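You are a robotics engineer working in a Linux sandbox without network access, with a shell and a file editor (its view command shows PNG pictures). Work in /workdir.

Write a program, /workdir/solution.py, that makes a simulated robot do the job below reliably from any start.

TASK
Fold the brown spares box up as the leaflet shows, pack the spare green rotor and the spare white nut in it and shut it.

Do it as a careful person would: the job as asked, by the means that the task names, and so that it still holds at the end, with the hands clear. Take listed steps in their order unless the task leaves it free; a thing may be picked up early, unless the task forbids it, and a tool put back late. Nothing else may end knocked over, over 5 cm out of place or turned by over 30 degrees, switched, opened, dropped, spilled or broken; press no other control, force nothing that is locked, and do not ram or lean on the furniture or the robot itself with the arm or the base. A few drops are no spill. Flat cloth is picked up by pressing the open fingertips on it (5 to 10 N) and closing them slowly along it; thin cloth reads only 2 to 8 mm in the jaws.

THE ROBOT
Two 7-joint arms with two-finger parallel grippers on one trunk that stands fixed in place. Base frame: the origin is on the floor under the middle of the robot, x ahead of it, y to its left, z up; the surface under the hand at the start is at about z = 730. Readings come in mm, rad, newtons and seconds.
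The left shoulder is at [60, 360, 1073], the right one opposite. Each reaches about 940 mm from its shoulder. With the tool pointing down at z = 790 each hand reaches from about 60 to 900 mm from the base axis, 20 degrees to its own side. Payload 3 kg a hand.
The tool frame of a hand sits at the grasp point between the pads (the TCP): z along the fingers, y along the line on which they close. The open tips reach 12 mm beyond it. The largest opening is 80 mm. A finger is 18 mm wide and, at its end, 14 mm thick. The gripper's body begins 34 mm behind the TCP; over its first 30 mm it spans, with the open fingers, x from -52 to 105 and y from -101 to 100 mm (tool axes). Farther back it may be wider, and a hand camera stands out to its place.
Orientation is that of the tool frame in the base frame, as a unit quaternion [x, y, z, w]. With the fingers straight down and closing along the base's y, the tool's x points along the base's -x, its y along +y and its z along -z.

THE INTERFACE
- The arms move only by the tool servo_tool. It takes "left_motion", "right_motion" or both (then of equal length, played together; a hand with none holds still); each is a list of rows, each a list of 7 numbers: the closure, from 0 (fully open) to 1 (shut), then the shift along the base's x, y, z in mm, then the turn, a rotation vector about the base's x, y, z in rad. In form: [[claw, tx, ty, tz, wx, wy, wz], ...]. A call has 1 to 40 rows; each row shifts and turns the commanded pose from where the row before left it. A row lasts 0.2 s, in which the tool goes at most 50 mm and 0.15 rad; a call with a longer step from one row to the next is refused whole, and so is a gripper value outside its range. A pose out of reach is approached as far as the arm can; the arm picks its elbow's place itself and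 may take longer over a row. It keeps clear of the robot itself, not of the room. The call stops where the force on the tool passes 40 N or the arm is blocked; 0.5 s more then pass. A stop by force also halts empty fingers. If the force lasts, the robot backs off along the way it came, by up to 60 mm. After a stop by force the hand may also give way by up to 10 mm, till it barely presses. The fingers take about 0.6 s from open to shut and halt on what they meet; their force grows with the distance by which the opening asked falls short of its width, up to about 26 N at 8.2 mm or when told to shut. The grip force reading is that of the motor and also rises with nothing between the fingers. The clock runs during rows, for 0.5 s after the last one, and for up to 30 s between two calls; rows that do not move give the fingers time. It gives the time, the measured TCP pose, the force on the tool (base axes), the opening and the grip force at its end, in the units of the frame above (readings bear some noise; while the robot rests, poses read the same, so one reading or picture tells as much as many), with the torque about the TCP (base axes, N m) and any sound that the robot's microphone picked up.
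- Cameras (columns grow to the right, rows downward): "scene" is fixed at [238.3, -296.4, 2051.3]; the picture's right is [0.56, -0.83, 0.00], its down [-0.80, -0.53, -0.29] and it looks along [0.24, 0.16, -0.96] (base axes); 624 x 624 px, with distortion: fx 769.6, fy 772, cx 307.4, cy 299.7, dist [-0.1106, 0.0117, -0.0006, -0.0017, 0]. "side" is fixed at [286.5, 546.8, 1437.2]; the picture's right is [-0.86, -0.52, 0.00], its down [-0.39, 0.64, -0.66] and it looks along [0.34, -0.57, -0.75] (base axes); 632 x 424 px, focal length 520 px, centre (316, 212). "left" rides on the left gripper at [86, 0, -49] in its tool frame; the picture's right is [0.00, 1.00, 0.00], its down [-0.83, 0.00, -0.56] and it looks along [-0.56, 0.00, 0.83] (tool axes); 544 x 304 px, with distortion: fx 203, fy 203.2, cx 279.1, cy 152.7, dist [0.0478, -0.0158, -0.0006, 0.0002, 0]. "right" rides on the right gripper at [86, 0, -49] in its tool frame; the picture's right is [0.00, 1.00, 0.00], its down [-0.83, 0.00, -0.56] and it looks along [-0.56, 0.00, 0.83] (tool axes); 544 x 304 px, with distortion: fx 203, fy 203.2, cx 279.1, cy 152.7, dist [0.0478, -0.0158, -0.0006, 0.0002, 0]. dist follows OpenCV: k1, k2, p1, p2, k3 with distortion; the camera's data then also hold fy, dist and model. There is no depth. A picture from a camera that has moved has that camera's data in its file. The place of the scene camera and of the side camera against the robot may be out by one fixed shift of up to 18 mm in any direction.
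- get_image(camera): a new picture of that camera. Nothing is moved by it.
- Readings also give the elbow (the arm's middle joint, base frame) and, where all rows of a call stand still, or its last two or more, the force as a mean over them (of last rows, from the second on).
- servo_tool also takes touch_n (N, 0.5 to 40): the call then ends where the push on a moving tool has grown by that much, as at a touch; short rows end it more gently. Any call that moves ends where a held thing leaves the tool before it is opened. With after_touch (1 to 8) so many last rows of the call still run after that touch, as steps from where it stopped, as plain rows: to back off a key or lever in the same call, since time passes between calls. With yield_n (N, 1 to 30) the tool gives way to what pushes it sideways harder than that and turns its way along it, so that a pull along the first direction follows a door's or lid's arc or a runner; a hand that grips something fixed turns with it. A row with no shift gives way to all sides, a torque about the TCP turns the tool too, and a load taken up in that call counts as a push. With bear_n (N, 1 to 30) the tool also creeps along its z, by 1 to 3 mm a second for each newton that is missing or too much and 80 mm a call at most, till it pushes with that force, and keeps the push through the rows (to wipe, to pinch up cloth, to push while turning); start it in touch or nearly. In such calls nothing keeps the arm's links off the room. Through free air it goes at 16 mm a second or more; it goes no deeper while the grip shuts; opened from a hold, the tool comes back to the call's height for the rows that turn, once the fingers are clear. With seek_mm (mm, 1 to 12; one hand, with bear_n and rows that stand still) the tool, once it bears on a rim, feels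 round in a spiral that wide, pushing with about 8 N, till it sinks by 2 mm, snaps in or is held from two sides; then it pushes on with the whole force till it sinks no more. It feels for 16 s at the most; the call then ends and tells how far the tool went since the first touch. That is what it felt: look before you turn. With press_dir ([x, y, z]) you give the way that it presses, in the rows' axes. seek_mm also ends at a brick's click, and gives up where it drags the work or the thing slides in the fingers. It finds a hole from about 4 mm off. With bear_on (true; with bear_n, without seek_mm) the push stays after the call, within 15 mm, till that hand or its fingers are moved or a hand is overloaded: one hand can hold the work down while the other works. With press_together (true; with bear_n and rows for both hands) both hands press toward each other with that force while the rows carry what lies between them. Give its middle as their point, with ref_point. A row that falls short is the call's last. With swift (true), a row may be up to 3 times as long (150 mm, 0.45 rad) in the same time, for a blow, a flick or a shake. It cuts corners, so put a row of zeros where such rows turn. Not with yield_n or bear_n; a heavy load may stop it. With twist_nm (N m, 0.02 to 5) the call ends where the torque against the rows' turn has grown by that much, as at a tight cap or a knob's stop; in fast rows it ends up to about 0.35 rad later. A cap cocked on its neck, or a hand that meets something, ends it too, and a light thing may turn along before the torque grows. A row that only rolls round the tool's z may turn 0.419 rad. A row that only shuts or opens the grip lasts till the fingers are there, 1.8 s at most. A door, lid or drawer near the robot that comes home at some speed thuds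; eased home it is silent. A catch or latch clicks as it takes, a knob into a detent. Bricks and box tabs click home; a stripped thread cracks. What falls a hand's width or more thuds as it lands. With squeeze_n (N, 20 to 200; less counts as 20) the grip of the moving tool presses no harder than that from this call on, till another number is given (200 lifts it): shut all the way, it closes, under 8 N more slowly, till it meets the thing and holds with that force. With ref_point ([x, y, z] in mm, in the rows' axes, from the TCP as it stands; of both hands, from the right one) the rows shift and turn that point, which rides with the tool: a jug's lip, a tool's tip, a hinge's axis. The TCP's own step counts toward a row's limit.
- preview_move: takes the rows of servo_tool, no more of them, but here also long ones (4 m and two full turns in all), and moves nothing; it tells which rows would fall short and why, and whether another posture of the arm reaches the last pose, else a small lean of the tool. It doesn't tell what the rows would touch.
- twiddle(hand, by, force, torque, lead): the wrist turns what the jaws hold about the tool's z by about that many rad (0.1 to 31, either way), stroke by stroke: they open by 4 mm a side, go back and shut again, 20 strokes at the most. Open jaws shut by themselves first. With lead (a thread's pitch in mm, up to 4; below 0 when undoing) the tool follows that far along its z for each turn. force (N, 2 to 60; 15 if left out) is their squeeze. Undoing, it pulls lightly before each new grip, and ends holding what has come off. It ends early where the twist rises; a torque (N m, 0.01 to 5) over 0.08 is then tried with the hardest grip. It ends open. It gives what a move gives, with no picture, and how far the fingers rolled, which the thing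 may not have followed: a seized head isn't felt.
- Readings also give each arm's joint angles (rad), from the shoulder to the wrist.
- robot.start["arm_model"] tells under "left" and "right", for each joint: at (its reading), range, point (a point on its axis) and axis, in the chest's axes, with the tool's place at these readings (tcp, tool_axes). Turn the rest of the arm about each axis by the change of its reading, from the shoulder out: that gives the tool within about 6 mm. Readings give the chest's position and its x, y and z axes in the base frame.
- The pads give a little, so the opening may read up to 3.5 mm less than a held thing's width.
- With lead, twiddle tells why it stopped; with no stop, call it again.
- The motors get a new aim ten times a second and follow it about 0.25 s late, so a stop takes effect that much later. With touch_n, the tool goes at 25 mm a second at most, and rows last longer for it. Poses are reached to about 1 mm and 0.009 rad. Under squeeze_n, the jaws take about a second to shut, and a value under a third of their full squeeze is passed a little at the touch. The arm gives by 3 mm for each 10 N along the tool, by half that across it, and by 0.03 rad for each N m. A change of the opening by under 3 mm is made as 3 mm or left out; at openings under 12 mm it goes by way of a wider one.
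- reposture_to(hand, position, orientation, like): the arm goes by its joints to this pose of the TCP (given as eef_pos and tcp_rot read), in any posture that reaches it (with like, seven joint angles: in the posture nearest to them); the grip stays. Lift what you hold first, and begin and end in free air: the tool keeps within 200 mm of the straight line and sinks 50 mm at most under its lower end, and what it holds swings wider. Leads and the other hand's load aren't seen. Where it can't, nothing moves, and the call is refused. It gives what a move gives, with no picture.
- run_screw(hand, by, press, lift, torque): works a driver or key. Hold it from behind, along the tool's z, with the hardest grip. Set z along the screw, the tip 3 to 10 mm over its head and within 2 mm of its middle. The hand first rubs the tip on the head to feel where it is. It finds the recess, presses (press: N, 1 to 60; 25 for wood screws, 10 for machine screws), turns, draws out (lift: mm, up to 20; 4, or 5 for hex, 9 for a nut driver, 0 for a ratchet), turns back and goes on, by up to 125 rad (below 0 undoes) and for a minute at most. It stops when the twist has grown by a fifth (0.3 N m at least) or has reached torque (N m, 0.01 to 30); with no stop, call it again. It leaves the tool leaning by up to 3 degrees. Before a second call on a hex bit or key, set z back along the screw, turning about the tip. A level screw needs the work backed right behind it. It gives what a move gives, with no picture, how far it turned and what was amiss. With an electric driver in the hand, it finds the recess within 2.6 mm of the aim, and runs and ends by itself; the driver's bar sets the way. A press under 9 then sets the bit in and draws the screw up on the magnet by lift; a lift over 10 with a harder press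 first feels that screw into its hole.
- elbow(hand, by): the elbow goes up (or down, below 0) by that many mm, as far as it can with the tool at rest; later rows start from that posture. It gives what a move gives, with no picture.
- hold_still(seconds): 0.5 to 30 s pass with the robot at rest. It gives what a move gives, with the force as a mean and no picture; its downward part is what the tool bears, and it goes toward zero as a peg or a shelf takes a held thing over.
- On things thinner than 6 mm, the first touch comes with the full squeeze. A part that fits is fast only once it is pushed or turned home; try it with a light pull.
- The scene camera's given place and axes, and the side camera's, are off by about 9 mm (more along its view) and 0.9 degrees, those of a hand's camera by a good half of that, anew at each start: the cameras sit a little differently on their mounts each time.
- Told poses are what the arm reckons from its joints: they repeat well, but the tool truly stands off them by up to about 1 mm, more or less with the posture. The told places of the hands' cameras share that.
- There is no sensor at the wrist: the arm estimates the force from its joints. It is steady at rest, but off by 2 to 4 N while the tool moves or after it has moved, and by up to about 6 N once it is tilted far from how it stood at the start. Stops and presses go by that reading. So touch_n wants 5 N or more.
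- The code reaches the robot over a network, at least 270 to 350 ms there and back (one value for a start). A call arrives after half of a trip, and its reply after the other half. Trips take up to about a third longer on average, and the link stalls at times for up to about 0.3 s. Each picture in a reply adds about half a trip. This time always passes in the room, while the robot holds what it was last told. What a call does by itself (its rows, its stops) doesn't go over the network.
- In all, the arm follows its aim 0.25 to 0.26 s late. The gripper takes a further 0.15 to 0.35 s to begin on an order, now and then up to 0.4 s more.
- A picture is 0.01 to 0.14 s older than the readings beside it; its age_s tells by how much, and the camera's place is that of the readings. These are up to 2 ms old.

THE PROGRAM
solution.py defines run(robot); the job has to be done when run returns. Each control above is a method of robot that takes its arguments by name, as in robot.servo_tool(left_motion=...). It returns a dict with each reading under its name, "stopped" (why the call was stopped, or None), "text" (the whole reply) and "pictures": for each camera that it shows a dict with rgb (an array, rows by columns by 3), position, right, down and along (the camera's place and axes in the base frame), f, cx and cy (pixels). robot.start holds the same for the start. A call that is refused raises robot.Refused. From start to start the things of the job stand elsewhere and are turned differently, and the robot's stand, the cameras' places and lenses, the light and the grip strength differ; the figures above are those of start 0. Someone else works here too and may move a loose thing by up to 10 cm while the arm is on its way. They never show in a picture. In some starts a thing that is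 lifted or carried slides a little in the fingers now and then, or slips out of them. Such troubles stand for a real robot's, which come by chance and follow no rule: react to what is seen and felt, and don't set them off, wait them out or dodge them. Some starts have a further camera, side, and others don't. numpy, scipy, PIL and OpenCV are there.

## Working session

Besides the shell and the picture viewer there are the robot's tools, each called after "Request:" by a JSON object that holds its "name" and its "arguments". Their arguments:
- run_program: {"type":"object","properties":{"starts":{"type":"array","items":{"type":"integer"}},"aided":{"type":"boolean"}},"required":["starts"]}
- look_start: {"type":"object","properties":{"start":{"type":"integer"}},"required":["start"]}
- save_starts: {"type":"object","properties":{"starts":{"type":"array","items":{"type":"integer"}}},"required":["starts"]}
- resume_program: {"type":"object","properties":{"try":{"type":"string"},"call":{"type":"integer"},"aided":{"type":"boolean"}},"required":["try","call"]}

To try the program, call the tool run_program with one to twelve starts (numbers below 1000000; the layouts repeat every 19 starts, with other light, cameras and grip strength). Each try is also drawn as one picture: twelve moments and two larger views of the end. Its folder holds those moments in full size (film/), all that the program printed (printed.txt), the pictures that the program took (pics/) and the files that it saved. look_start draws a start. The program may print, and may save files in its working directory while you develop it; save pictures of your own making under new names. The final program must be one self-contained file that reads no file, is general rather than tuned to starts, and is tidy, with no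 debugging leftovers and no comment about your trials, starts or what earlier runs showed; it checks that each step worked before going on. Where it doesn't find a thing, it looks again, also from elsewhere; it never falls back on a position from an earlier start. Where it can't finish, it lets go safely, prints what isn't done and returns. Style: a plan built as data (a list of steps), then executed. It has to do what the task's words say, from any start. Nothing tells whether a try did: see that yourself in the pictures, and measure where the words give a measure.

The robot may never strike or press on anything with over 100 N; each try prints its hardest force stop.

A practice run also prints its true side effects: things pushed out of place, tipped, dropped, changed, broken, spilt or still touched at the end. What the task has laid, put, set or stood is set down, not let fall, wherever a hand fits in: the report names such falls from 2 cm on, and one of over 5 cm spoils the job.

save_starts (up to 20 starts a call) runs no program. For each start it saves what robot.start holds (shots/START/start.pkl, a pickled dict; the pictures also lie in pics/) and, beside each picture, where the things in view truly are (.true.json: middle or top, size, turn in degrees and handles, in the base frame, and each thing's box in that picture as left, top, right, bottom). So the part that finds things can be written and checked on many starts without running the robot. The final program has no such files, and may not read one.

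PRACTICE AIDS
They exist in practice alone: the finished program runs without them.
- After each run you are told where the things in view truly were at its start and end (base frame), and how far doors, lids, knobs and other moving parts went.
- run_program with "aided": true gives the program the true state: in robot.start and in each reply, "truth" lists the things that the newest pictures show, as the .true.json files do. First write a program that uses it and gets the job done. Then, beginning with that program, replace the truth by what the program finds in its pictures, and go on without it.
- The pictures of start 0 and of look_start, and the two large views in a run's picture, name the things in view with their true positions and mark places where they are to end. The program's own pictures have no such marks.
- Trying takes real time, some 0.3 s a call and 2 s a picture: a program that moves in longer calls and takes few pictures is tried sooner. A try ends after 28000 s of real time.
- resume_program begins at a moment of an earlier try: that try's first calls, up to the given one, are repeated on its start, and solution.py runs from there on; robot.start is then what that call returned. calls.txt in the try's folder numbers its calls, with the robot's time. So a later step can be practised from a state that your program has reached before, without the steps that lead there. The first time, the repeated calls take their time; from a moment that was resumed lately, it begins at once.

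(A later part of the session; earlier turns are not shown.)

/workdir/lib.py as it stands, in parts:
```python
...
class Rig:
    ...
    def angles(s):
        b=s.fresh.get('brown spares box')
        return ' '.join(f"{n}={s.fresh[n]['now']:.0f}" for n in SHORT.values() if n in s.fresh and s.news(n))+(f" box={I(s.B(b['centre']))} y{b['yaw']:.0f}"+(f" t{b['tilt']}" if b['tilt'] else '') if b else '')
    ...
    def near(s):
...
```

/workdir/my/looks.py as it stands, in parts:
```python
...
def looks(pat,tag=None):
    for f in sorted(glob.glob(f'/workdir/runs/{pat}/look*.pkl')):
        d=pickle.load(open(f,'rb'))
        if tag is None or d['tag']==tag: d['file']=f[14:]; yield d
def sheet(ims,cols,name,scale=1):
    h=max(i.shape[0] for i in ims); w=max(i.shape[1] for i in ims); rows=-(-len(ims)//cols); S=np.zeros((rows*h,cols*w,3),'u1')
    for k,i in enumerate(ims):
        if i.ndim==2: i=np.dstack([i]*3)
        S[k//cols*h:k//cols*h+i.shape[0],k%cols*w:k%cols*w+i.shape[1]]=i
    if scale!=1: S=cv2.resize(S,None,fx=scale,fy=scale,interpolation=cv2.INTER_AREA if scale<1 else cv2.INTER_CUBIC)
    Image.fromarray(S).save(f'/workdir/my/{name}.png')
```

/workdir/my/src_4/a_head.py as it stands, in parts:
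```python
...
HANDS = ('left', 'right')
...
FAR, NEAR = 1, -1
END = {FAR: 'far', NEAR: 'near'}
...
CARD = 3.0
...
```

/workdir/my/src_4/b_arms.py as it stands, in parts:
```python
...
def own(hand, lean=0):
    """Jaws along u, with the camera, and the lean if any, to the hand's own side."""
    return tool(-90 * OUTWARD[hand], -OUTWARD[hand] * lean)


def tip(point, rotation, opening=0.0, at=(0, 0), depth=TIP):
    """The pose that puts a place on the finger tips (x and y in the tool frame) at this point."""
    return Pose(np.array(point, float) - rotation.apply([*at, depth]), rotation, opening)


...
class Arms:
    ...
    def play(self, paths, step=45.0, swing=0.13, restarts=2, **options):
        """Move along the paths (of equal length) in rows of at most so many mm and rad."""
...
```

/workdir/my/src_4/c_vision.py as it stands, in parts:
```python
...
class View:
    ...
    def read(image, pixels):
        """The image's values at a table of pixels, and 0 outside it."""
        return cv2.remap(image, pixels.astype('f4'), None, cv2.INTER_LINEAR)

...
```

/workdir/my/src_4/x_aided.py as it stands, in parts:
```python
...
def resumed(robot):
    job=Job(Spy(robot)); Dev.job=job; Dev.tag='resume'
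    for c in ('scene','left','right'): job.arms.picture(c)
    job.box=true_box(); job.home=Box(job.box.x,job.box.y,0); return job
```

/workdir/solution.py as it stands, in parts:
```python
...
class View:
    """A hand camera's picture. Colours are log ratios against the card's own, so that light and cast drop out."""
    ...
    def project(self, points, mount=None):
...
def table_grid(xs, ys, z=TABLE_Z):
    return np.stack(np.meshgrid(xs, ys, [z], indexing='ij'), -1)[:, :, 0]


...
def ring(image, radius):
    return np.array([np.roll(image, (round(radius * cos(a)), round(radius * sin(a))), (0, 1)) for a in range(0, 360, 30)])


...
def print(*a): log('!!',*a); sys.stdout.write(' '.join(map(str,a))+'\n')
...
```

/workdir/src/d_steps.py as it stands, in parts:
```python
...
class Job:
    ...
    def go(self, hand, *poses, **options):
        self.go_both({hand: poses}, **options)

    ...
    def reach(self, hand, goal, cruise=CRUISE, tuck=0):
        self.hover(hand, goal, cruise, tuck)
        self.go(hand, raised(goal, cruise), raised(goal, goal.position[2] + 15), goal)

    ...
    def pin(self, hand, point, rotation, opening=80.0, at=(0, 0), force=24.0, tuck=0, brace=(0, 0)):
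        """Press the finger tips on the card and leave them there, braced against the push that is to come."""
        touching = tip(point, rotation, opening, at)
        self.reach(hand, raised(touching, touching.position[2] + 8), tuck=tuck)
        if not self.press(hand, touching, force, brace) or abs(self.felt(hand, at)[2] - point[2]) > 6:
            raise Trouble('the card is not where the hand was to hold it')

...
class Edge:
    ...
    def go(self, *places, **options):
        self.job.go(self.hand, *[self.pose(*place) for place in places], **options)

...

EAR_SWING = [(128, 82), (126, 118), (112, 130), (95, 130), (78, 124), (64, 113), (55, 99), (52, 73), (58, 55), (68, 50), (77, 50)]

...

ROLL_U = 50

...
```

Request:
{"name": "resume_program", "arguments": {"try": "107_start29", "call": 278, "aided": true}}

```text
start 29: the program ran to its end; ended at 839 s after 97 calls; force stops 7, the hardest at 40 N; side effects: none; picture: runs/108_start29/film.png
truly, at the start (base frame, mm): brown spares box middle [409.0, -62.0, 731.0], turned -19.0 degrees; spare green rotor middle [390.0, -334.0, 746.0], turned 105.0 degrees; brown spares box inside top [410.0, -60.0, 733.0], turned -19.0 degrees; spare white nut middle [481.0, -363.0, 743.0], turned 75.0 degrees; grey tray middle [421.0, -348.0, 735.0], turned 75.0 degrees; brown spares box right back ear middle [560.0, 6.0, 731.0], turned to 0.0 degrees (shut 90.0, open 0.0); brown spares box inner wall middle [355.0, -221.0, 731.0], turned to 0.0 degrees (shut 90.0, open 0.0); brown spares box right lid wing middle [587.0, 115.0, 731.0], turned to 0.0 degrees (shut 90.0, open 0.0); spares box leaflet middle [816.0, 3.0, 863.0], turned -77.0 degrees; brown spares box wall top middle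 [364.0, -195.0, 731.0], turned to -0.0 degrees (shut 90.0, open 0.0); brown spares box right side middle [524.0, -101.0, 731.0], turned to 0.0 degrees (shut 90.0, open 0.0); brown spares box back wall middle [446.0, 45.0, 731.0], turned to -0.0 degrees (shut 90.0, open 0.0); brown spares box right front ear middle [486.0, -210.0, 731.0], turned to -0.0 degrees (shut 90.0, open 0.0); brown spares box front wall middle [373.0, -169.0, 731.0], turned to -0.0 degrees (shut 90.0, open 0.0); brown spares box lid middle [481.0, 147.0, 731.0], turned to 0.0 degrees (shut 90.0, open 0.0); brown spares box lid flap middle [514.0, 245.0, 731.0], turned to 0.0 degrees (shut 90.0, open 0.0)
truly, at the end (base frame, mm): brown spares box middle [523.0, -16.0, 731.0], turned -2.0 degrees; spare green rotor middle [491.0, -12.0, 745.0], turned 137.0 degrees; brown spares box inside top [523.0, -15.0, 733.0], turned -2.0 degrees; spare white nut middle [579.0, -18.0, 742.0], turned 128.0 degrees; brown spares box wall top middle [520.0, -102.0, 780.0], turned to 88.0 degrees (shut 90.0, open 0.0); brown spares box front wall middle [520.0, -106.0, 756.0], turned to 89.4 degrees (shut 90.0, open 0.0); brown spares box inner wall middle [520.0, -98.0, 756.0], turned to 91.1 degrees (shut 90.0, open 0.0); brown spares box lid flap middle [520.0, -95.0, 753.0], turned to 86.8 degrees (shut 90.0, open 0.0); brown spares box right front ear middle [587.0, -104.0, 756.0], turned to 89.6 degrees (shut 90.0, open 0.0); brown spares box left front ear middle [453.0, -100.0, 755.0], turned to 89.6 degrees (shut 90.0, open 0.0); brown spares box lid middle [523.0, -11.0, 776.0], turned to 93.2 degrees (shut 90.0, open 0.0); brown spares box right lid wing middle [612.0, -16.0, 758.0], turned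 to 97.1 degrees (shut 90.0, open 0.0); brown spares box right side middle [619.0, -19.0, 756.0], turned to 89.9 degrees (shut 90.0, open 0.0); brown spares box left lid wing middle [433.0, -10.0, 758.0], turned to 97.1 degrees (shut 90.0, open 0.0); brown spares box left side middle [426.0, -13.0, 756.0], turned to 90.1 degrees (shut 90.0, open 0.0); brown spares box back wall middle [525.0, 73.0, 756.0], turned to 89.0 degrees (shut 90.0, open 0.0)
truly, parts that move: brown spares box right back ear turns from 90 (shut) to 0 (open) degrees: 0 at the start, -78.4 to 170.9 on the way, 89.5 at the end; brown spares box inner wall turns from 90 (shut) to 0 (open) degrees: 0 at the start, -1.7 to 109.4 on the way, 91.1 at the end; brown spares box right lid wing turns from 90 (shut) to 0 (open) degrees: 0 at the start, 0 to 172 on the way, 97.1 at the end; brown spares box wall top turns from 90 (shut) to 0 (open) degrees: -0 at the start, -1 to 92.3 on the way, 88 at the end; brown spares box right side turns from 90 (shut) to 0 (open) degrees: 0 at the start, 0 to 161 on the way, 89.9 at the end; brown spares box back wall turns from 90 (shut) to 0 (open) degrees: -0 at the start, -0.6 to 90.5 on the way, 89 at the end; brown spares box right front ear turns from 90 (shut) to 0 (open) degrees: -0 at the start, -78.5 to 167 on the way, 89.6 at the end; brown spares box front wall turns from 90 (shut) to 0 (open) degrees: -0 at the start, -0 to 91.3 on the way, 89.4 at the end
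```

```bash
cd /workdir && my/E 108; my/G 108_start29 "^== bend the flap" 18,26 | cut -c1-150;  my/G 108_start29 "^== shut" 5,40 | cut -c1-170
```

```text
108_start29 before LW,RW,FL [97.1, 97.1, 68.1] end BW,LID,FL,LW,RW [89.0, 93.2, 86.8, 97.1, 97.1]
[690] lead  L -11,234,174 e -1,0,0 F -2,0,1 w3.1 | BW=28 LID=20 FL=66
[695] lead  L -11,61,235 e -1,1,-1 F 2,-3,1 w3.1 | BW=81 LID=16 FL=37 LB=89
[699] lead  L -11,229,178 e -1,0,0 F 1,0,4 w3.1 | BW=38 LID=9 FL=71
[702] let_go  L -11,201,231 e -1,0,0 F 1,-1,-1 w55.8 | BW=28 LID=6 FL=68
>> at 524,0 y0.4 err 0.8,-3.7,0.4 BW=35(27) LID=-5(6) q0.90 clicks 0
== pack the rotor
>> spot rotor 392,-342 390,-334,746
>> spot rotor 393,-341 390,-334,746
[726] reach  R -133,-341,54 e 0,0,0 F 0,0,1 | box=-1,4 y-0
[812] shut_lid  L 31,34,167 e 1,1,0 F 0,0,0 | BW=90 LID=32 box=-1,3 y-1 t1
[815] shut_lid  R -15,-143,83 e 0,0,0 F 1,2,0 w59.5 | LID=28 RB=90 box=-1,-8 y-1
[818] shut_lid  L 30,-16,98 e 0,0,0 F 0,-2,3 | LID=68 box=-2,-17 y-2
[820] shut_lid  (l F -1,0,8) R -15,-87,80 e 0,0,-1 F 2,-2,-4 w59.8 | LID=67 FL=128 box=-2,-17 y-2
[822] shut_lid  L 31,-19,89 e 1,1,6 F -2,2,15 R -15,-91,67 e 0,-1,-2 F 2,-2,-6 w59.8 | LID=74 box=-1,-17 y-2
[824] shut_lid  (l F 0,-1,1) R -15,-128,97 e 0,0,0 F 0,1,-1 w59.5 | LID=79 FL=95 box=-2,-17 y-2
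[827] shut_lid  L 30,-22,62 e 0,0,1 F -2,-1,2 | BW=89 LID=93 FL=87 box=-1,-17 y-2
[829] shut_lid  L 30,-22,91 e 0,0,1 F 0,-3,2 | box=-1,-17 y-2
>> at 523,-17 y-1.7 err -0.5,-1.3,0.1 BW=84(89) LID=96(93) q0.88 clicks 0
```

```bash
cd /workdir && my/G 107_start29 "^== turn the front ears" 1,32 | cut -c1-210; echo; my/G 107_start30 "^== turn the front ears" 1,22 | cut -c1-210
```

```text
== turn the front ears in
[256] reach  L 0,124,23 e 0,0,0 F -1,-2,1 w59.5 |
[258] press  L -1,124,15 e 1,-1,7 F -7,3,22 w59.5 |
[262] reach  R -128,-82,47 e 0,0,0 F 0,0,0 |
[266] turn_ears  (l F -2,-3,1) R -52,-85,47 e 25,-35,0 F 0,-2,0 STOP18r 40 N | LS=92 LF=82 box=4,18 y-1
[268] turn_ears  L 1,128,15 e 3,3,7 F -1,-2,2 w59.5 STOP3l 40 N | LF=79 box=5,20 y-1
!! While trying to turn the front ears in: STOP3l 40 N (the readings are from after the stop); the commanded pose is now the measured one
>> at 465,40 y-0.8 err 0.4,-0.0,0.3 LF=46(46) RF=-41(-40) q0.92 clicks 0
[284] reach  L 0,124,23 e 0,0,0 F -1,-2,0 w59.5 |
[286] press  L -1,125,15 e 1,0,7 F -2,3,19 w59.2 |
[290] reach  R -129,-82,46 e -1,0,0 F 0,0,1 |
[295] turn_ears  R -78,-50,47 e -1,0,0 F 1,1,0 | LS=83 LF=170
[298] turn_ears  R -61,-132,102 e -1,0,0 F 0,2,-1 | LF=88
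[300] hover  R -60,-132,126 e 0,0,1 F -1,0,0 |
[303] reach  R 128,-82,47 e 0,0,1 F 0,1,1 |
[308] turn_ears  R 76,-49,47 e -1,1,0 F -3,0,1 | RF=167
[312] turn_ears  R 60,-132,102 e 0,0,0 F 0,0,0 | RS=81 RF=86
>> at 465,40 y-0.7 err 0.5,0.4,0.4 LF=96(88) RF=90(86) q0.87 clicks 0
== roll the front wall over the ears
[330] reach  L -18,120,23 e -1,0,0 F -2,-1,0 |
[332] press  L -18,120,15 e 1,1,9 F -1,6,27 |
[337] reach  R -1,-186,21 e -1,0,0 F 0,0,0 |
[349] lift  R 0,-186,67 e 0,-2,1 F 1,-4,1 | FW=22 WT=12 IW=11
[351] lift  R 0,-214,20 e 0,0,0 F 0,0,1 | FW=4 WT=-1 IW=-1
[354] lift  R 49,-236,16 e -1,0,1 F 1,1,0 w44.2 |
[356] lift  R 49,-226,31 e -1,-4,0 F 1,-7,0 w42.8 | FW=10 WT=2 IW=2
[359] lift  R 49,-175,84 e -1,-1,1 F 0,-4,2 w43.9 | FW=22 WT=52 IW=14
[361] hover  R 50,-174,126 e 0,0,1 F 0,0,-1 w44.2 | FW=6 WT=22 IW=-0
[364] reach  R 50,-174,32 e 0,0,0 F 0,0,1 w60.2 |
[367] crease  R 51,-108,72 e 1,-1,1 F 0,-3,3 w58.5 | FW=18 WT=61 IW=12
[369] crease  R 51,-132,72 e 1,-1,0 F 1,0,1 w12.2 | WT=64 IW=9
[374] crease  R 51,-108,105 e 1,-1,0 F 2,-5,-2 w2.7 | FW=63 WT=30 IW=-2 box=0,0 y0 t1

== turn the front ears in
[231] reach  L 0,124,23 e 0,0,0 F -1,0,0 w59.8 |
[233] press  L -1,124,15 e 1,0,7 F -4,1,18 w59.8 |
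[238] reach  R -129,-82,46 e -1,0,0 F 0,2,1 |
[242] turn_ears  (l F -1,0,0) R -54,-87,46 e 23,-37,0 F 1,1,0 STOP18l 40 N | LS=91 LF=81 box=4,16 y-1
[243] turn_ears  L 0,126,15 e 2,2,7 F 0,7,17 w59.8 | LF=78 box=4,18 y-1
[245] turn_ears  R -77,-50,47 e 0,0,1 F 3,1,2 | LS=75 LF=157 box=4,18 y-1
[248] turn_ears  R -60,-133,102 e 0,-1,1 F -1,0,-1 | LS=77 LF=81 box=4,18 y-1
[249] hover  R -60,-132,126 e 0,0,1 F -2,1,1 | box=4,18 y-1
[254] reach  R 128,-82,56 e 0,0,10 F -8,-4,19 | box=5,18 y-1
[258] turn_ears  (l F 0,-1,3) R 59,-81,58 e -18,-31,11 F -1,1,-1 STOP18l 40 N | RS=86 RF=73 LS=86 LB=103 box=-10,29 y-5
[260] turn_ears  L -1,127,15 e 1,3,7 F -3,8,22 w59.8 | LB=98 box=-11,29 y-5
[262] turn_ears  (l F 0,0,-1) R 67,-50,46 e -10,0,-1 F 0,1,0 STOP5l 40 N | RS=75 RF=141 RB=94 LB=92 box=-4,29 y-2
[263] turn_ears  L 0,126,15 e 2,2,7 F 0,7,20 w60.2 | RF=138 RB=96 box=-4,29 y-2
[264] turn_ears  R 76,-51,47 e -1,-1,0 F -1,1,0 | RS=69 RF=150 box=-4,29 y-2
[267] turn_ears  R 59,-133,103 e -1,-1,1 F 0,1,-2 | RS=73 RF=86 box=-4,28 y-2
>> at 551,79 y-2.6 err -0.2,-0.8,-0.1 LF=84(80) RF=100(86) q0.84 clicks 0
== roll the front wall over the ears
[284] reach  L -17,120,23 e 0,0,0 F 0,0,0 |
[286] press  L -18,119,15 e 2,1,9 F -5,5,24 |
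[292] reach  R -1,-186,21 e -1,0,0 F -1,0,2 |
[304] lift  R 0,-185,67 e 0,-2,0 F 0,-5,-2 | FW=22 WT=11 IW=10
```

```bash
cd /workdir && sed -n 1,45p card.py | cut -c1-200; for t in 107_start29 107_start30 101_start42; do grep -B2 "^== turn the front ears" runs/$t/log.txt | head -1 | cut -c1-60; done
```

```text
import numpy as np
from kin import rodr
ZH=1.5
def mir(P): return [(-u,v) for u,v in P]
_side=[(96.5,-86),(145,-86),(145,86),(96.5,86)]
_fe=[(99.5,-86),(99.5,-146.5),(132,-146.5),(143,-127),(143,-86)]
_be=[(99.5,86),(143,86),(143,141.5),(99.5,141.5)]
_wing=[(92,143),(108,151),(124,168),(133,188),(133,283),(92,298)]
# name: parent, hinge point, outward direction, outline
PANELS={'base':(None,(0,0),(1,0),[(-96.5,-89),(96.5,-89),(96.5,89),(-96.5,89)]),
 'RS':('base',(96.5,0),(1,0),_side),'LS':('base',(-96.5,0),(-1,0),mir(_side)),
 'RF':('RS',(120,-86),(0,-1),_fe),'LF':('LS',(-120,-86),(0,-1),mir(_fe)),
 'RB':('RS',(120,86),(0,1),_be),'LB':('LS',(-120,86),(0,1),mir(_be)),
 'FW':('base',(0,-89),(0,-1),[(-97.5,-89),(-97.5,-137),(97.5,-137),(97.5,-89)]),
 'WT':('FW',(0,-137),(0,-1),[(-96,-137),(-96,-144),(96,-144),(96,-137)]),
 'IW':('WT',(0,-144),(0,-1),[(-94,-144),(-94,-191),(94,-191),(94,-144)]),
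 'BW':('base',(0,89),(0,1),[(-97,89),(97,89),(97,137),(-97,137)]),
 'LID':('BW',(0,137),(0,1),[(-92,137),(92,137),(92,305.6),(-92,305.6)]),
 'RW':('LID',(92,220),(1,0),_wing),'LW':('LID',(-92,220),(-1,0),mir(_wing)),
 'FL':('LID',(0,305.6),(0,1),[(-88,305.6),(88,305.6),(76,346),(-76,346)])}
def frames(ang):
    T={}
    for n,(par,H,o,_) in PANELS.items():
        if par is None: T[n]=(np.eye(3),np.zeros(3)); continue
        R0,t0=T[par]; H=np.array([*H,ZH]); R=rodr(np.array([o[1],-o[0],0.]),np.radians(ang.get(n,0)))
        T[n]=(R0@R,t0+R0@(H-R@H))
    return T
def _fill(P,d=5):
    import cv2
    P=np.array(P,float); out=[]
    for a,b in zip(P,np.roll(P,-1,0)): out+=list(np.linspace(a,b,int(np.linalg.norm(b-a)/2.5)+2))
    lo,hi=P.min(0),P.max(0)
    out+=[(u,v) for u in np.arange(lo[0],hi[0],d) for v in np.arange(lo[1],hi[1],d) if cv2.pointPolygonTest(P.astype('f4'),(u,v),False)>0]
    return np.c_[np.array(out),np.full(len(out),ZH)]
PTS={n:_fill(p[3]) for n,p in PANELS.items()}
def cloud(ang):
    T=frames(ang); return {n:PTS[n]@T[n][0].T+T[n][1] for n in PANELS}
def clearance(ang,p,R,w,lim=3):
    from kin import hand_boxes,sdf
    B=hand_boxes(w); names=['tip','tip','fing','fing','body','body','cube','cam','wrist']; out={}
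    for n,P in cloud(ang).items():
        Q=(P-p)@R; Q=Q[np.abs(Q).max(1)<170]
        if not len(Q): continue
        for b,k in zip(B,names):
            if k=='tip' and n=='base': continue
[248] stand_back  L 51,300,192 e 0,0,0 F -1,-1,-1 R 0,-140,1
[223] stand_back  L 0,300,192 e 0,0,0 F 0,0,-1 R 0,-140,192 
[195] stand_back  L 62,300,192 e 0,0,0 F 0,1,2 R 0,-140,191 
```

```bash
cd /workdir && grep -n "def hand_boxes" -A 14 kin.py | cut -c1-220; for t in "250 107_start29" "225 107_start30" "197 101_start42"; do my/C $t; done
```

```text
37:def hand_boxes(w=0.):
38-    """(lo,hi) boxes in the tool frame"""
39-    g=w/2
40-    B=[((-9,g,-8),(9,g+14,11.7)),((-9,-g-14,-8),(9,-g,11.7)),
41-       ((-10.5,g,-34),(10.5,g+26,-8)),((-10.5,-g-26,-34),(10.5,-g,-8)),
42-       ((-22,-101,-50),(22,100,-34)),((-32,-103,-112),(32,101,-50)),
43-       ((-52,-22,-93),(-29,22,-49)),((30,-22,-70),(105,22,-38)),
44-       ((-40,-40,-160),(40,40,-100))]
45-    return [(np.array(a,float),np.array(b,float)) for a,b in B]
46-def box_pts(lo,hi,d=12):
47-    ax=[np.linspace(lo[i],hi[i],max(2,int((hi[i]-lo[i])/d)+2)) for i in range(3)]
48-    P=np.stack(np.meshgrid(*ax,indexing='ij'),-1).reshape(-1,3)
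49-    return P[((np.abs(P-lo)<1e-6)|(np.abs(P-hi)<1e-6)).sum(1)>=1]
50-_c={}
51-def hand_pts(w):
109 248.6 s get_image
98 223.6 s get_image
84 195.7 s get_image
```

```bash
cd /workdir && python3 - <<'EOF'
p='src/d_steps.py'; s=open(p).read()
old=s[s.index("EAR_SWING = "):s.index("ROLL_U = 50")]
new='''EAR_SWING = [(128, 82, 34), (126, 120, 33), (110, 138, 31), (89, 143, 30), (70, 130, 30), (62, 113, 32), (61, 99, 36),
             (58, 88, 38), (54, 73, 38), (58, 55, 35), (68, 50, 35), (77, 50, 35)]
EAR_RELEASE = [(68, 50, 35), (58, 55, 35), (52, 73, 35), (55, 99, 35), (58, 125, 35), (60, 132, 90)]


def turn_ears(job, where, enough=80):
    """Push each ear right round, so that it comes back to square; the fingers rise to keep its tip off the crease."""
    (worker, holder), toward = (HANDS, 1) if where == 'back' else (HANDS[::-1], -1)
    if job.box.angles['front wall'] > 75:
        job.pin(holder, (0, -86, 51), own(holder, 10), force=15)
    else:
        job.pin(holder, (0, -toward * 124, CARD), own(holder), 60, force=17)
    for s in (NEAR, FAR):
        if job.box.angles[f'{END[s]} {where} ear'] < enough:
            swing, release = ([tip((s * u, toward * v, z), own(worker)) for u, v, z in way] for way in (EAR_SWING, EAR_RELEASE))
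            job.reach(worker, swing[0])
            job.go(worker, *swing[1:], step=12, restarts=0)
            job.go(worker, *release, step=15)


'''
s=s.replace(old,new)
open(p,'w').write(s)
EOF
cat > src/t.py <<'EOF'
def run(robot):
    job=resumed(robot,'107_start29')
    play(job,3,4)
EOF
./B t
```

```text
(no output)
```

Request:
{"name": "resume_program", "arguments": {"try": "107_start29", "call": 109, "aided": true}}

```text
start 29: the program ran to its end; ended at 292 s after 21 calls; force stops 2, the hardest at 40 N; side effects: none; picture: runs/109_start29/film.png
truly, at the start (base frame, mm): brown spares box middle [409.0, -62.0, 731.0], turned -19.0 degrees; spare green rotor middle [390.0, -334.0, 746.0], turned 105.0 degrees; brown spares box inside top [410.0, -60.0, 733.0], turned -19.0 degrees; spare white nut middle [481.0, -363.0, 743.0], turned 75.0 degrees; grey tray middle [421.0, -348.0, 735.0], turned 75.0 degrees; brown spares box right back ear middle [560.0, 6.0, 731.0], turned to 0.0 degrees (shut 90.0, open 0.0); brown spares box inner wall middle [355.0, -221.0, 731.0], turned to 0.0 degrees (shut 90.0, open 0.0); brown spares box right lid wing middle [587.0, 115.0, 731.0], turned to 0.0 degrees (shut 90.0, open 0.0); spares box leaflet middle [816.0, 3.0, 863.0], turned -77.0 degrees; brown spares box wall top middle [364.0, -195.0, 731.0], turned to -0.0 degrees (shut 90.0, open 0.0); brown spares box right side middle [524.0, -101.0, 731.0], turned to 0.0 degrees (shut 90.0, open 0.0); brown spares box back wall middle [446.0, 45.0, 731.0], turned to -0.0 degrees (shut 90.0, open 0.0); brown spares box right front ear middle [486.0, -210.0, 731.0], turned to -0.0 degrees (shut 90.0, open 0.0); brown spares box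 front wall middle [373.0, -169.0, 731.0], turned to -0.0 degrees (shut 90.0, open 0.0); brown spares box lid middle [481.0, 147.0, 731.0], turned to 0.0 degrees (shut 90.0, open 0.0); brown spares box lid flap middle [514.0, 245.0, 731.0], turned to 0.0 degrees (shut 90.0, open 0.0)
truly, at the end (base frame, mm): brown spares box middle [457.0, 14.0, 732.0], turned 0.0 degrees; spare green rotor middle [390.0, -334.0, 746.0], turned 105.0 degrees; brown spares box inside top [457.0, 16.0, 733.0], turned 0.0 degrees; spare white nut middle [481.0, -363.0, 743.0], turned 75.0 degrees; brown spares box right front ear middle [529.0, -74.0, 761.0], turned to 85.3 degrees (shut 90.0, open 0.0); brown spares box left front ear middle [386.0, -72.0, 759.0], turned to 87.3 degrees (shut 90.0, open 0.0); brown spares box wall top middle [456.0, -126.0, 732.0], turned to 0.2 degrees (shut 90.0, open 0.0); brown spares box inner wall middle [456.0, -153.0, 732.0], turned to -0.0 degrees (shut 90.0, open 0.0); brown spares box front wall middle [457.0, -99.0, 732.0], turned to 0.1 degrees (shut 90.0, open 0.0); brown spares box lid flap middle [459.0, 339.0, 731.0], turned to 0.0 degrees (shut 90.0, open 0.0); brown spares box right lid wing middle [569.0, 238.0, 732.0], turned to 0.1 degrees (shut 90.0, open 0.0); brown spares box lid middle [458.0, 236.0, 731.0], turned to 0.0 degrees (shut 90.0, open 0.0); brown spares box left side middle [357.0, 15.0, 755.0], turned to 82.2 degrees (shut 90.0, open 0.0); brown spares box right side middle [558.0, 14.0, 755.0], turned to 78.6 degrees (shut 90.0, open 0.0); brown spares box left lid wing middle [348.0, 239.0, 732.0], turned to 0.1 degrees (shut 90.0, open 0.0); brown spares box right back ear middle [532.0, 100.0, 760.0], turned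 to 88.2 degrees (shut 90.0, open 0.0)
truly, parts that move: brown spares box right back ear turns from 90 (shut) to 0 (open) degrees: 0 at the start, -78.4 to 170.9 on the way, 88.2 at the end; brown spares box inner wall turns from 90 (shut) to 0 (open) degrees: 0 at the start, 0 to 0 on the way, -0 at the end; brown spares box right lid wing turns from 90 (shut) to 0 (open) degrees: 0 at the start, 0 to 0.1 on the way, 0.1 at the end; brown spares box wall top turns from 90 (shut) to 0 (open) degrees: -0 at the start, -0 to 0.2 on the way, 0.2 at the end; brown spares box right side turns from 90 (shut) to 0 (open) degrees: 0 at the start, 0 to 161 on the way, 78.6 at the end; brown spares box back wall turns from 90 (shut) to 0 (open) degrees: -0 at the start, -0.6 to -0 on the way, -0 at the end; brown spares box right front ear turns from 90 (shut) to 0 (open) degrees: -0 at the start, -78.5 to 163.9 on the way, 85.3 at the end; brown spares box front wall turns from 90 (shut) to 0 (open) degrees: -0 at the start, -0 to 0.1 on the way, 0.1 at the end
```

```bash
cd /workdir && my/L | cut -c1-170; sed -i "s/107_start29/107_start30/" src/t.py && ./B t
```

```text
/workdir/runs/109_start29/
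== turn the front ears in
  reposture
[255] reach  L 0,124,23 e 0,0,0 F -1,-1,0 w59.5 | RS=83 RF=-40 RB=88 LS=84 LF=-41 LB=88
[257] press  L 0,124,15 e 1,-1,7 F -2,-1,20 w59.5 |
  reposture
[261] reach  R -128,-82,46 e 0,0,0 F -1,-1,1 |
[266] turn_ears  R -77,-50,47 e 0,0,0 F 2,0,0 | LF=169
[270] turn_ears  R -60,-133,102 e 0,-1,0 F 1,0,0 | LF=87
[271] hover  R -61,-132,126 e -1,0,1 F 0,0,1 |
  reposture
[274] reach  R 128,-82,46 e 0,0,0 F 0,0,0 |
[280] turn_ears  R 76,-50,48 e -1,0,1 F -2,1,0 | RS=79 RF=164
[283] turn_ears  R 59,-132,102 e -1,0,1 F 1,-1,0 | RF=85
[285] lift_off  L -2,205,124 e 0,0,-1 F -1,-3,0 w59.5 R 60,-132,126 e 0,0,1 F 0,0,-1 |
  reposture
  reposture
[291] stand_back  L 53,300,192 e 0,0,0 F -1,-2,1 R 0,-140,192 e 0,0,0 F 0,0,0 |
>> at 457,15 y-0.2 err 0.5,0.7,0.3 LF=88(87) RF=87(85) q0.93 clicks 0
```

Request:
{"name": "resume_program", "arguments": {"try": "107_start30", "call": 98, "aided": true}}

```text
start 30: the program ran to its end; ended at 269 s after 21 calls; force stops 0; side effects: none; picture: runs/110_start30/film.png
truly, at the start (base frame, mm): brown spares box middle [611.0, 75.0, 731.0], turned -8.0 degrees; spare green rotor middle [586.0, -296.0, 746.0], turned 19.0 degrees; brown spares box inside top [612.0, 76.0, 733.0], turned -8.0 degrees; spare white nut middle [562.0, -389.0, 743.0], turned -11.0 degrees; brown spares box back wall middle [628.0, 187.0, 731.0], turned to -0.0 degrees (shut 90.0, open 0.0); brown spares box left back ear middle [509.0, 204.0, 731.0], turned to 0.0 degrees (shut 90.0, open 0.0); grey tray middle [574.0, -328.0, 735.0], turned -11.0 degrees; brown spares box lid middle [644.0, 294.0, 731.0], turned to 0.0 degrees (shut 90.0, open 0.0); brown spares box left side middle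 [492.0, 92.0, 731.0], turned to 0.0 degrees (shut 90.0, open 0.0); brown spares box left lid wing middle [535.0, 313.0, 731.0], turned to 0.0 degrees (shut 90.0, open 0.0); brown spares box right back ear middle [747.0, 169.0, 731.0], turned to 0.0 degrees (shut 90.0, open 0.0); brown spares box right lid wing middle [754.0, 281.0, 731.0], turned to 0.0 degrees (shut 90.0, open 0.0); brown spares box right side middle [731.0, 57.0, 731.0], turned to 0.0 degrees (shut 90.0, open 0.0); brown spares box lid flap middle [659.0, 396.0, 731.0], turned to 0.0 degrees (shut 90.0, open 0.0); brown spares box front wall middle [595.0, -37.0, 731.0], turned to -0.0 degrees (shut 90.0, open 0.0); brown spares box left front ear middle [475.0, -21.0, 731.0], turned to -0.0 degrees (shut 90.0, open 0.0)
truly, at the end (base frame, mm): brown spares box middle [555.0, 52.0, 731.0], turned 0.0 degrees; spare green rotor middle [586.0, -296.0, 746.0], turned 19.0 degrees; brown spares box inside top [555.0, 54.0, 733.0], turned 0.0 degrees; spare white nut middle [562.0, -389.0, 743.0], turned -11.0 degrees; brown spares box right front ear middle [627.0, -35.0, 760.0], turned to 86.7 degrees (shut 90.0, open 0.0); brown spares box left front ear middle [483.0, -35.0, 760.0], turned to 86.0 degrees (shut 90.0, open 0.0); brown spares box wall top middle [554.0, -88.0, 732.0], turned to 0.2 degrees (shut 90.0, open 0.0); brown spares box inner wall middle [554.0, -115.0, 732.0], turned to -0.0 degrees (shut 90.0, open 0.0); brown spares box lid flap middle [557.0, 377.0, 731.0], turned to 0.0 degrees (shut 90.0, open 0.0); brown spares box front wall middle [554.0, -61.0, 732.0], turned to 0.1 degrees (shut 90.0, open 0.0); brown spares box lid middle [556.0, 274.0, 731.0], turned to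 0.0 degrees (shut 90.0, open 0.0); brown spares box right lid wing middle [667.0, 276.0, 732.0], turned to 0.0 degrees (shut 90.0, open 0.0); brown spares box left lid wing middle [445.0, 278.0, 732.0], turned to 0.1 degrees (shut 90.0, open 0.0); brown spares box right side middle [656.0, 52.0, 755.0], turned to 79.4 degrees (shut 90.0, open 0.0); brown spares box left side middle [454.0, 53.0, 755.0], turned to 80.8 degrees (shut 90.0, open 0.0); brown spares box back wall middle [555.0, 166.0, 731.0], turned to -0.0 degrees (shut 90.0, open 0.0)
truly, parts that move: brown spares box back wall turns from 90 (shut) to 0 (open) degrees: -0 at the start, -0.4 to -0 on the way, -0 at the end; brown spares box left back ear turns from 90 (shut) to 0 (open) degrees: 0 at the start, -78.9 to 169.1 on the way, 91.2 at the end; brown spares box lid turns from 90 (shut) to 0 (open) degrees: 0 at the start, 0 to 0.3 on the way, 0 at the end; brown spares box left side turns from 90 (shut) to 0 (open) degrees: 0 at the start, 0 to 161.6 on the way, 80.8 at the end; brown spares box left lid wing turns from 90 (shut) to 0 (open) degrees: 0 at the start, 0 to 0.1 on the way, 0.1 at the end; brown spares box right back ear turns from 90 (shut) to 0 (open) degrees: 0 at the start, -77.6 to 168.3 on the way, 87.2 at the end; brown spares box right lid wing turns from 90 (shut) to 0 (open) degrees: 0 at the start, 0 to 0 on the way, 0 at the end; brown spares box right side turns from 90 (shut) to 0 (open) degrees: 0 at the start, 0 to 160.8 on the way, 79.4 at the end
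```

```bash
cd /workdir && my/L | cut -c1-170
```

```text
/workdir/runs/110_start30/
== turn the front ears in
  reposture
[230] reach  L 0,124,22 e 0,0,0 F -1,1,-1 w59.8 | RS=83 RF=-39 RB=87 LS=83 LF=-41 LB=91
[232] press  L -1,125,15 e 1,0,7 F -3,3,18 w59.8 |
  reposture
[237] reach  R -128,-82,46 e 0,0,0 F 0,1,1 |
[242] turn_ears  R -76,-50,48 e 1,0,1 F 1,1,0 | LS=81 LF=165
[246] turn_ears  R -59,-132,102 e 1,0,0 F 0,1,0 | LF=86
[247] hover  R -60,-132,125 e 0,0,0 F 2,1,-1 |
  reposture
[250] reach  R 128,-82,46 e 0,0,0 F 1,0,1 |
[256] turn_ears  R 77,-51,47 e 0,-1,0 F -3,0,0 | RS=80 RF=167
[259] turn_ears  R 61,-133,102 e 1,-1,1 F 1,1,-2 | RF=87
[262] lift_off  L -2,204,125 e 0,-1,0 F 0,-1,0 w59.8 R 61,-133,125 e 1,-1,0 F 0,2,0 |
  reposture
  reposture
[268] stand_back  L 0,301,192 e 0,1,0 F 0,-2,-1 R 0,-140,192 e 0,0,0 F 0,0,0 |
>> at 555,53 y-0.4 err -0.1,0.8,0.1 LF=90(86) RF=88(87) q0.90 clicks 0
```

```bash
cd /workdir && grep -H "^!!" runs/0[7-9]*/log.txt runs/1*/log.txt | grep -v "folded, packed" | sed 's/ (the readings.*//; s#runs/##; s#/log.txt:!! While trying to##' | cut -c1-150 | tail -50; grep -l "left the tool" runs/*/log.txt | tail
```

```text
080_start5 bend the near wing up: the left arm has no way there: it found no way there; nothing moved
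080_start5 bend the near wing up: the left arm has no way there: it found no way there; nothing moved
080_start5 bend the near wing up: the left arm has no way there: it found no way there; nothing moved
080_start5/log.txt:!! Stopped: could not bend the near wing up. Not done: bend the near wing up; bend the flap up; pack the rotor; pack the nut; raise
082_start6 shut the lid: stopped in row 5 (left hand): the force on the tool passed its limit at 46 N
082_start6 shut the lid: stopped in row 5 (left hand): the force on the tool passed its limit at 48 N
082_start6 shut the lid: stopped in row 6 (left hand): the force on the tool passed its limit at 46 N
082_start6 shut the lid: stopped in row 6 (left hand): the force on the tool passed its limit at 47 N
082_start6/log.txt:!! Stopped: could not shut the lid. Not done: shut the lid.
082_start9 pack the nut: the nut is not where it was seen
082_start9/log.txt:!! Stopped: could not shut the lid. Not done: shut the lid.
084_start10 bend the near wing up: a pose is out of reach
084_start10/log.txt:!! Stopped: a pose is out of reach. Not done: bend the near wing up; bend the flap up; pack the rotor; pack the nut; raise the bac
088_start10/log.txt:!! Stopped: could not roll the front wall over the ears. Not done: roll the front wall over the ears; turn the back ears in; bend 
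088_start7 pack the nut: the nut is not where it was seen
093_start10 roll the front wall over the ears: the fingers missed the wall
093_start10 roll the front wall over the ears: the fingers missed the wall
093_start10 roll the front wall over the ears: the fingers missed the wall
093_start10 roll the front wall over the ears: the fingers missed the wall
093_start10 roll the front wall over the ears: the fingers missed the wall
093_start10/log.txt:!! END could not roll the front wall over the ears
096_start38 roll the front wall over the ears: stopped in row 6 (right hand): the force on the tool passed its limit at 41 N
096_start38 roll the front wall over the ears: stopped in row 6 (right hand): the force on the tool passed its limit at 47 N
096_start38 roll the front wall over the ears: stopped in row 9 (left hand): the force on the tool passed its limit at 40 N
096_start38/log.txt:!! Stopped: could not roll the front wall over the ears. Not done: roll the front wall over the ears; turn the back ears in; bend 
096_start39 roll the front wall over the ears: stopped in row 5 (right hand): the force on the tool passed its limit at 44 N
096_start39/log.txt:!! Stopped: could not roll the front wall over the ears. Not done: roll the front wall over the ears; turn the back ears in; bend 
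096_start40 roll the front wall over the ears: stopped in row 7 (right hand): the force on the tool passed its limit at 44 N
096_start40 roll the front wall over the ears: stopped in row 8 (right hand): the force on the tool passed its limit at 40 N
096_start40/log.txt:!! Stopped: could not roll the front wall over the ears. Not done: roll the front wall over the ears; turn the back ears in; bend 
096_start42 roll the front wall over the ears: stopped in row 5 (right hand): the force on the tool passed its limit at 44 N
096_start42/log.txt:!! Stopped: could not roll the front wall over the ears. Not done: roll the front wall over the ears; turn the back ears in; bend 
096_start43 turn the back ears in: stopped in row 4 (left hand): the force on the tool passed its limit at 40 N
096_start43 pack the nut: the nut is not where it was seen
097_start39 roll the front wall over the ears: stopped in row 6 (right hand): the force on the tool passed its limit at 47 N
097_start39 roll the front wall over the ears: stopped in row 4 (right hand): the force on the tool passed its limit at 51 N
097_start39 roll the front wall over the ears: stopped in row 4 (right hand): the force on the tool passed its limit at 57 N
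097_start39 roll the front wall over the ears: stopped in row 7 (right hand): the force on the tool passed its limit at 45 N
097_start39/log.txt:!! END could not roll the front wall over the ears
099_start38 roll the front wall over the ears: stopped in row 6 (right hand): the force on the tool passed its limit at 46 N
099_start39 roll the front wall over the ears: stopped in row 6 (right hand): the force on the tool passed its limit at 46 N
099_start40 roll the front wall over the ears: stopped in row 6 (right hand): the force on the tool passed its limit at 40 N
099_start42 roll the front wall over the ears: stopped in row 6 (right hand): the force on the tool passed its limit at 47 N
101_start38 roll the front wall over the ears: stopped in row 2 (right hand): the force on the tool passed its limit at 40 N
101_start38 roll the front wall over the ears: stopped in row 4 (left hand): the force on the tool passed its limit at 40 N
101_start38 roll the front wall over the ears: stopped in row 3 (right hand): the force on the tool passed its limit at 40 N
101_start38 roll the front wall over the ears: stopped in row 9 (right hand): the force on the tool passed its limit at 48 N
101_start38/log.txt:!! Stopped: could not roll the front wall over the ears. Not done: roll the front wall over the ears; bend the far wing up; bend t
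107_start29 turn the front ears in: stopped in row 3 (left hand): the force on the tool passed its limit at 40 N
107_start29 roll the front wall over the ears: stopped in row 3 (right hand): the force on the tool passed its limit at 40 N
runs/052_start0/log.txt
runs/086_start10/log.txt
runs/096_start39/log.txt
runs/096_start40/log.txt
runs/101_start38/log.txt
runs/101_start39/log.txt
runs/101_start42/log.txt
runs/103_start38/log.txt
runs/104_start38/log.txt
runs/107_start34/log.txt
```

```bash
cd /workdir && for t in 107_start29 107_start30 107_start31 107_start32 107_start33 107_start34; do grep -H "^>> spot" runs/$t/log.txt | sed 's#.*>> spot##' | tr '\n' ';'; echo; done; my/G 107_start30 "^== pack the nut" 1,16 | cut -c1-170
```

```text
 rotor 392,-342 390,-334,746; rotor 393,-341 390,-334,746; rotor 507,-11 490,6,745; nut 482,-366 481,-363,743; nut 484,-364 481,-363,743; nut 576,8 577,4,742;
 rotor 582,-299 586,-296,746; rotor 582,-299 586,-296,746; rotor 522,77 528,80,745; nut 563,-392 562,-389,743; nut 561,-390 562,-389,743; nut 606,74 606,70,742;
 rotor 605,-355 609,-348,746; rotor 605,-353 609,-348,746; rotor 500,-6 502,0,745; nut None 623,-443,743; nut 622,-442 623,-443,743; nut None 623,-443,743; nut None 623,-443,743; nut 622,-450 623,-443,743; nut 623,-441 623,-443,743; nut 584,-16 584,-19,742;
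 rotor 575,-457 571,-460,746; rotor 573,-455 571,-460,746; rotor 529,14 533,9,745; nut 522,-382 521,-378,743; nut 521,-380 521,-378,743; nut 613,17 612,13,742;
 rotor 588,-349 583,-353,746; rotor 587,-347 583,-353,746; rotor 508,60 510,52,745; nut 531,-273 530,-273,743; nut 532,-272 530,-273,743; nut 590,63 590,58,742;
 rotor 510,-341 511,-347,746; rotor 510,-341 511,-347,746; rotor 506,17 512,12,745; nut 416,-335 417,-334,743; nut 419,-334 417,-334,743; nut 588,21 588,16,742;
== pack the nut
>> spot nut 563,-392 562,-389,743
>> spot nut 561,-390 562,-389,743
[646] reach  R 32,-464,48 e 0,0,0 F -1,3,0 |
[649] touch  R 32,-464,35 e 0,0,9 F -1,2,0 w9.9 STOP9r 40 N |
[652] pack  R 32,-464,24 e 0,0,0 F 0,2,0 w50.7 |
[655] pack  R 32,-464,24 e 0,0,0 F 0,2,0 w25.5 |
[662] pack  R 57,-2,33 e 1,-2,0 F 0,2,0 w25.2 |
[664] touch  R 57,-1,22 e 1,-1,67 F 0,2,2 w25.2 stopped in row 8 (right hand): the force on the tool changed by as much as was asked; the commanded pose now l |
[666] pack  R 57,-1,80 e 0,0,0 F -1,1,-1 w38.4 |
>> at 550,74 y-2.7 err 0.9,-1.6,0.2 q0.95 clicks 2
>> spot nut 606,74 606,70,742
== shut the lid
[681] reach  R -15,-83,73 e 0,0,0 F -2,0,-1 w59.8 |
[682] press  R -16,-84,65 e 1,0,7 F -3,1,16 w59.8 |
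[685] shut_lid  L 30,282,86 e 0,1,0 F 1,1,0 w39.8 |
```

```bash
cd /workdir && for t in 082_start9 088_start7 096_start43; do my/G $t "^== pack the nut" 1,12 | cut -c1-130; done; sed -n 1,30p my/looks.py | cut -c1-200
```

```text
== pack the nut
>> spot nut 414,-303 415,-302,743
>> spot nut 416,-302 415,-302,743
[574] reach  R -92,-320,48 e 0,0,0 F -1,-1,0 |
[578] touch  R -92,-321,25 e 0,0,0 F 1,0,0 |
!! While trying to pack the nut: the nut is not where it was seen
>> at 510,18 y-0.3 err 0.1,0.2,-0.3 q0.96 clicks 2
>> spot nut None 473,-345,743
>> spot nut 473,-348 473,-345,743
>> spot nut 475,-345 473,-345,743
[606] reach  R -33,-363,48 e 0,0,0 F -1,-2,0 | ELBOW-428
[608] touch  R -33,-363,34 e 1,0,8 F 0,1,1 stopped in row 9 (right hand): the force on the tool changed by as much as was asked; t
== pack the nut
>> spot nut None 633,-439,743
>> spot nut 637,-439 633,-439,743
>> spot nut 634,-438 633,-439,743
[809] reach  R 52,-454,48 e 0,1,0 F -2,0,3 |
[812] touch  R 52,-454,26 e 0,0,0 F 0,2,3 |
!! While trying to pack the nut: the nut is not where it was seen
>> at 590,18 y-1.0 err 0.5,0.9,-0.4 q0.97 clicks 2
>> spot nut None 564,-369,743
>> spot nut 564,-372 564,-369,743
>> spot nut 564,-369 564,-369,743
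[835] reach  R -19,-387,48 e -1,0,0 F -2,1,0 |
== pack the nut
>> spot nut 460,-453 461,-451,743
>> spot nut 462,-452 461,-451,743
[665] reach  R -66,-471,47 e 0,0,0 F -2,0,1 | box=-2,0 y0
[668] touch  R -66,-471,26 e 0,0,0 F -1,0,0 | box=-2,0 y0
!! While trying to pack the nut: the nut is not where it was seen
>> at 531,18 y-0.5 err 2.3,0.2,-0.5 q0.94 clicks 2
>> spot nut None 426,-382,743
>> spot nut 426,-383 426,-382,743
>> spot nut 428,-382 426,-382,743
[690] reach  R -100,-401,48 e 0,0,0 F -1,0,0 | box=-2,0 y0
[692] touch  R -101,-401,34 e -1,0,8 F 1,0,-2 stopped in row 9 (right hand): the force on the tool changed by as much as was asked
import sys; sys.path.insert(0,'/workdir')
import glob,pickle,numpy as np,cv2
from PIL import Image
def looks(pat,tag=None):
    for f in sorted(glob.glob(f'/workdir/runs/{pat}/look*.pkl')):
        d=pickle.load(open(f,'rb'))
        if tag is None or d['tag']==tag: d['file']=f[14:]; yield d
def sheet(ims,cols,name,scale=1):
    h=max(i.shape[0] for i in ims); w=max(i.shape[1] for i in ims); rows=-(-len(ims)//cols); S=np.zeros((rows*h,cols*w,3),'u1')
    for k,i in enumerate(ims):
        if i.ndim==2: i=np.dstack([i]*3)
        S[k//cols*h:k//cols*h+i.shape[0],k%cols*w:k%cols*w+i.shape[1]]=i
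    if scale!=1: S=cv2.resize(S,None,fx=scale,fy=scale,interpolation=cv2.INTER_AREA if scale<1 else cv2.INTER_CUBIC)
    Image.fromarray(S).save(f'/workdir/my/{name}.png')
```

```bash
cd /workdir && grep -H "left the tool" runs/*/log.txt | sed 's#runs/##; s#/log.txt:##' | cut -c1-60; grep -l "^== pack the nut" runs/*/log.txt | wc -l; cat > my/spots.py <<'EOF'
import sys; sys.path[:0]=['/workdir','/workdir/my']
from looks import *
import solution as S
out={'rotor':[],'nut':[]}
for n,like,tn in (('rotor',S.rotor_likeness,'spare green rotor'),('nut',S.nut_likeness,'spare white nut')):
  for d in list(looks('09[6-9]*','spot '+n))+list(looks('1*','spot '+n)):
    m,c,_=pickle.load(open('/workdir/runs/'+d['file'].split('/')[0]+'/eyes.pkl','rb'))
    v=S.View(d['pics'][0],m['right'],c['right']); mid,reach=d['middle'],d['reach']
    g=S.table_grid(*[np.arange(c-h-30,c+h+30) for c,h in zip(mid,reach)],mid[2]); sc=like(v,v.project(g))[30:-30,30:-30]; g=g[30:-30,30:-30]
    t=np.array(d['truth'][tn]['centre'][:2]); near=np.hypot(*(g[...,:2]-t).transpose(2,0,1))<30
    kind='far' if reach[0]>200 else 'box' if t[1]>-150 else 'above'
    out[n].append((kind,round(float(sc[near].max()),2) if near.any() else -1,round(float(sc[~near].max()),2),d['file']))
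for n in out:
  for k in ('far','above','box'):
    L=sorted(x[1:] for x in out[n] if x[0]==k); print(n,k,len(L),'true:',[x[0] for x in L[:9]],L[0][2],'false max:',sorted(x[1] for x in L)[-3:])
EOF
python3 my/spots.py
```

```text
052_start0[179] 55  L -17,119,15 e 3,-2,12 F -2,-1,3 R 51,-7
086_start10[394] run  (l F 0,0,1) R 50,-86,20 e 0,-1,0 F -1,
096_start39[383] gather_front_wall  (l F 0,0,4) R 50,-75,47 
096_start39[456] gather_front_wall  (l F 0,-1,3) R 52,-82,50
096_start39[533] gather_front_wall  (l F 0,2,7) R 50,-77,48 
096_start40[527] gather_front_wall  (l F 1,0,2) R 50,-77,49 
101_start38[311] roll_front_wall  (l F 1,1,0) R 50,-84,20 e 
101_start38[437] roll_front_wall  (l F -1,0,3) R 50,-72,28 e
101_start38[540] roll_front_wall  (l F -2,1,5) R 49,-70,34 e
101_start39[314] roll_front_wall  (l F 1,1,3) R 49,-71,29 e 
101_start42[318] roll_front_wall  (l F 2,0,3) R 50,-72,29 e 
103_start38[311] press  (l F 2,0,1) R 50,-75,17 e 4,2,12 F 0
103_start38[337] press  (l F 1,0,2) R 49,-76,18 e 2,-1,8 F -
103_start38[343] lock_front_wall  (l F 1,-1,2) R 49,-78,17 e
103_start38[364] lock_front_wall  (l F -1,0,4) R 50,-78,18 e
103_start38[423] lock_front_wall  (l F -2,0,7) R 50,-74,20 e
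103_start38[430] lock_front_wall  (l F 0,0,3) R 50,-76,18 e 
104_start38[311] lock_front_wall  (l F 2,0,2) R 51,-84,20 e 
107_start34[367] lock_front_wall  (l F 0,-2,1) R 50,-71,31 e
21
rotor far 16 true: [1.43, 1.48, 1.67, 2.02, 2.22, 2.22, 2.49, 2.61, 2.67] 107_start33/look12.pkl false max: [0.16, 0.18, 0.22]
rotor above 16 true: [2.32, 3.17, 3.63, 3.78, 3.81, 3.9, 4.05, 4.06, 4.15] 096_start43/look16.pkl false max: [0.31, 0.35, 0.67]
rotor box 16 true: [1.44, 1.48, 1.64, 1.76, 2.09, 2.13, 2.26, 2.28, 2.33] 107_start34/look16.pkl false max: [0.45, 0.45, 0.6]
nut far 20 true: [0.0, 0.0, 1.08, 1.64, 1.69, 1.76, 1.76, 1.76, 1.87] 107_start31/look19.pkl false max: [0.45, 0.47, 0.64]
nut above 19 true: [-1, 0.0, 1.2, 1.32, 1.37, 1.4, 1.62, 1.75, 1.82] 096_start43/look22.pkl false max: [0.03, 0.05, 0.51]
nut box 16 true: [1.96, 1.97, 1.97, 1.97, 1.97, 1.99, 1.99, 2.0, 2.01] 107_start33/look19.pkl false max: [0.0, 0.0, 0.0]
```

```bash
cd /workdir && cat > my/v7.py <<'EOF'
import sys; sys.path[:0]=['/workdir','/workdir/my']
from looks import *
import solution as S
ims=[]
for d in looks('107_start31','spot nut'):
    m,c,_=pickle.load(open('/workdir/runs/107_start31/eyes.pkl','rb'))
    v=S.View(d['pics'][0],m['right'],c['right']); t=np.array([*d['truth']['spare white nut']['centre'][:2],745.])
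    im=d['pics'][0]['rgb'].copy(); p=v.project(t); cv2.circle(im,tuple(int(x) for x in p),24,(255,0,0),1); ims.append(im)
    px=v.project(S.table_grid(np.arange(t[0]-40,t[0]+41),np.arange(t[1]-40,t[1]+41),745))
    plain = v.read(((abs(v.red + 0.16) < 0.12) & (v.yellow < -0.1)).astype('f4'), px)
    blue, clear = v.read(v.shade - v.yellow, px), v.read(v.clear, px)
    inner = S.ring(blue, 8); contrast = np.clip(inner.min(0) - S.ring(blue, 20), 0, 0.7).mean(0)
    alone = np.clip(5 * (inner.mean(0) - S.ring(cv2.dilate(blue, np.ones((9, 9))), 25).max(0)), 0, 1)
    print(d['file'],d['found'],d['pics'][0]['position'],[round(float(x[37:44,37:44].max()),2) for x in (S.ring(plain,6).mean(0),S.ring(clear,20).min(0),contrast,alone)], v.read(v.red,px)[40,46], v.read(v.yellow,px)[40,46])
sheet(ims[:6],3,'a')
EOF
python3 my/v7.py
```

```text
107_start31/look16.pkl None [ 429.4 -170.5 1008.8] [1.0, 0.0, 0.51, 1.0] -0.12460354 -0.21780339
107_start31/look17.pkl [ 622. -442.  745.] [ 467.8 -300.7  998.6] [1.0, 1.0, 0.45, 0.49] -0.10935612 -0.18674788
107_start31/look18.pkl None [ 622.6 -355.8  918.9] [1.0, 1.0, 0.53, 0.0] -0.08874139 -0.16116227
107_start31/look19.pkl None [ 359.1 -110.8  979. ] [1.0, 0.0, 0.0, 0.0] -0.12984124 -0.21738225
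107_start31/look20.pkl [ 622. -450.  745.] [519.5 -30.3 998.8] [1.0, 1.0, 0.57, 1.0] -0.16456373 -0.29153383
107_start31/look21.pkl [ 623. -441.  745.] [ 621.6 -364.2  918.7] [1.0, 1.0, 0.44, 0.81] -0.13078286 -0.22090618
107_start31/look23.pkl [584.4325603  -15.79979155 745.        ] [ 505.7 -234.9  970.1] [1.0, 1.0, 0.7, 1.0] -0.16125177 -0.28216943
```

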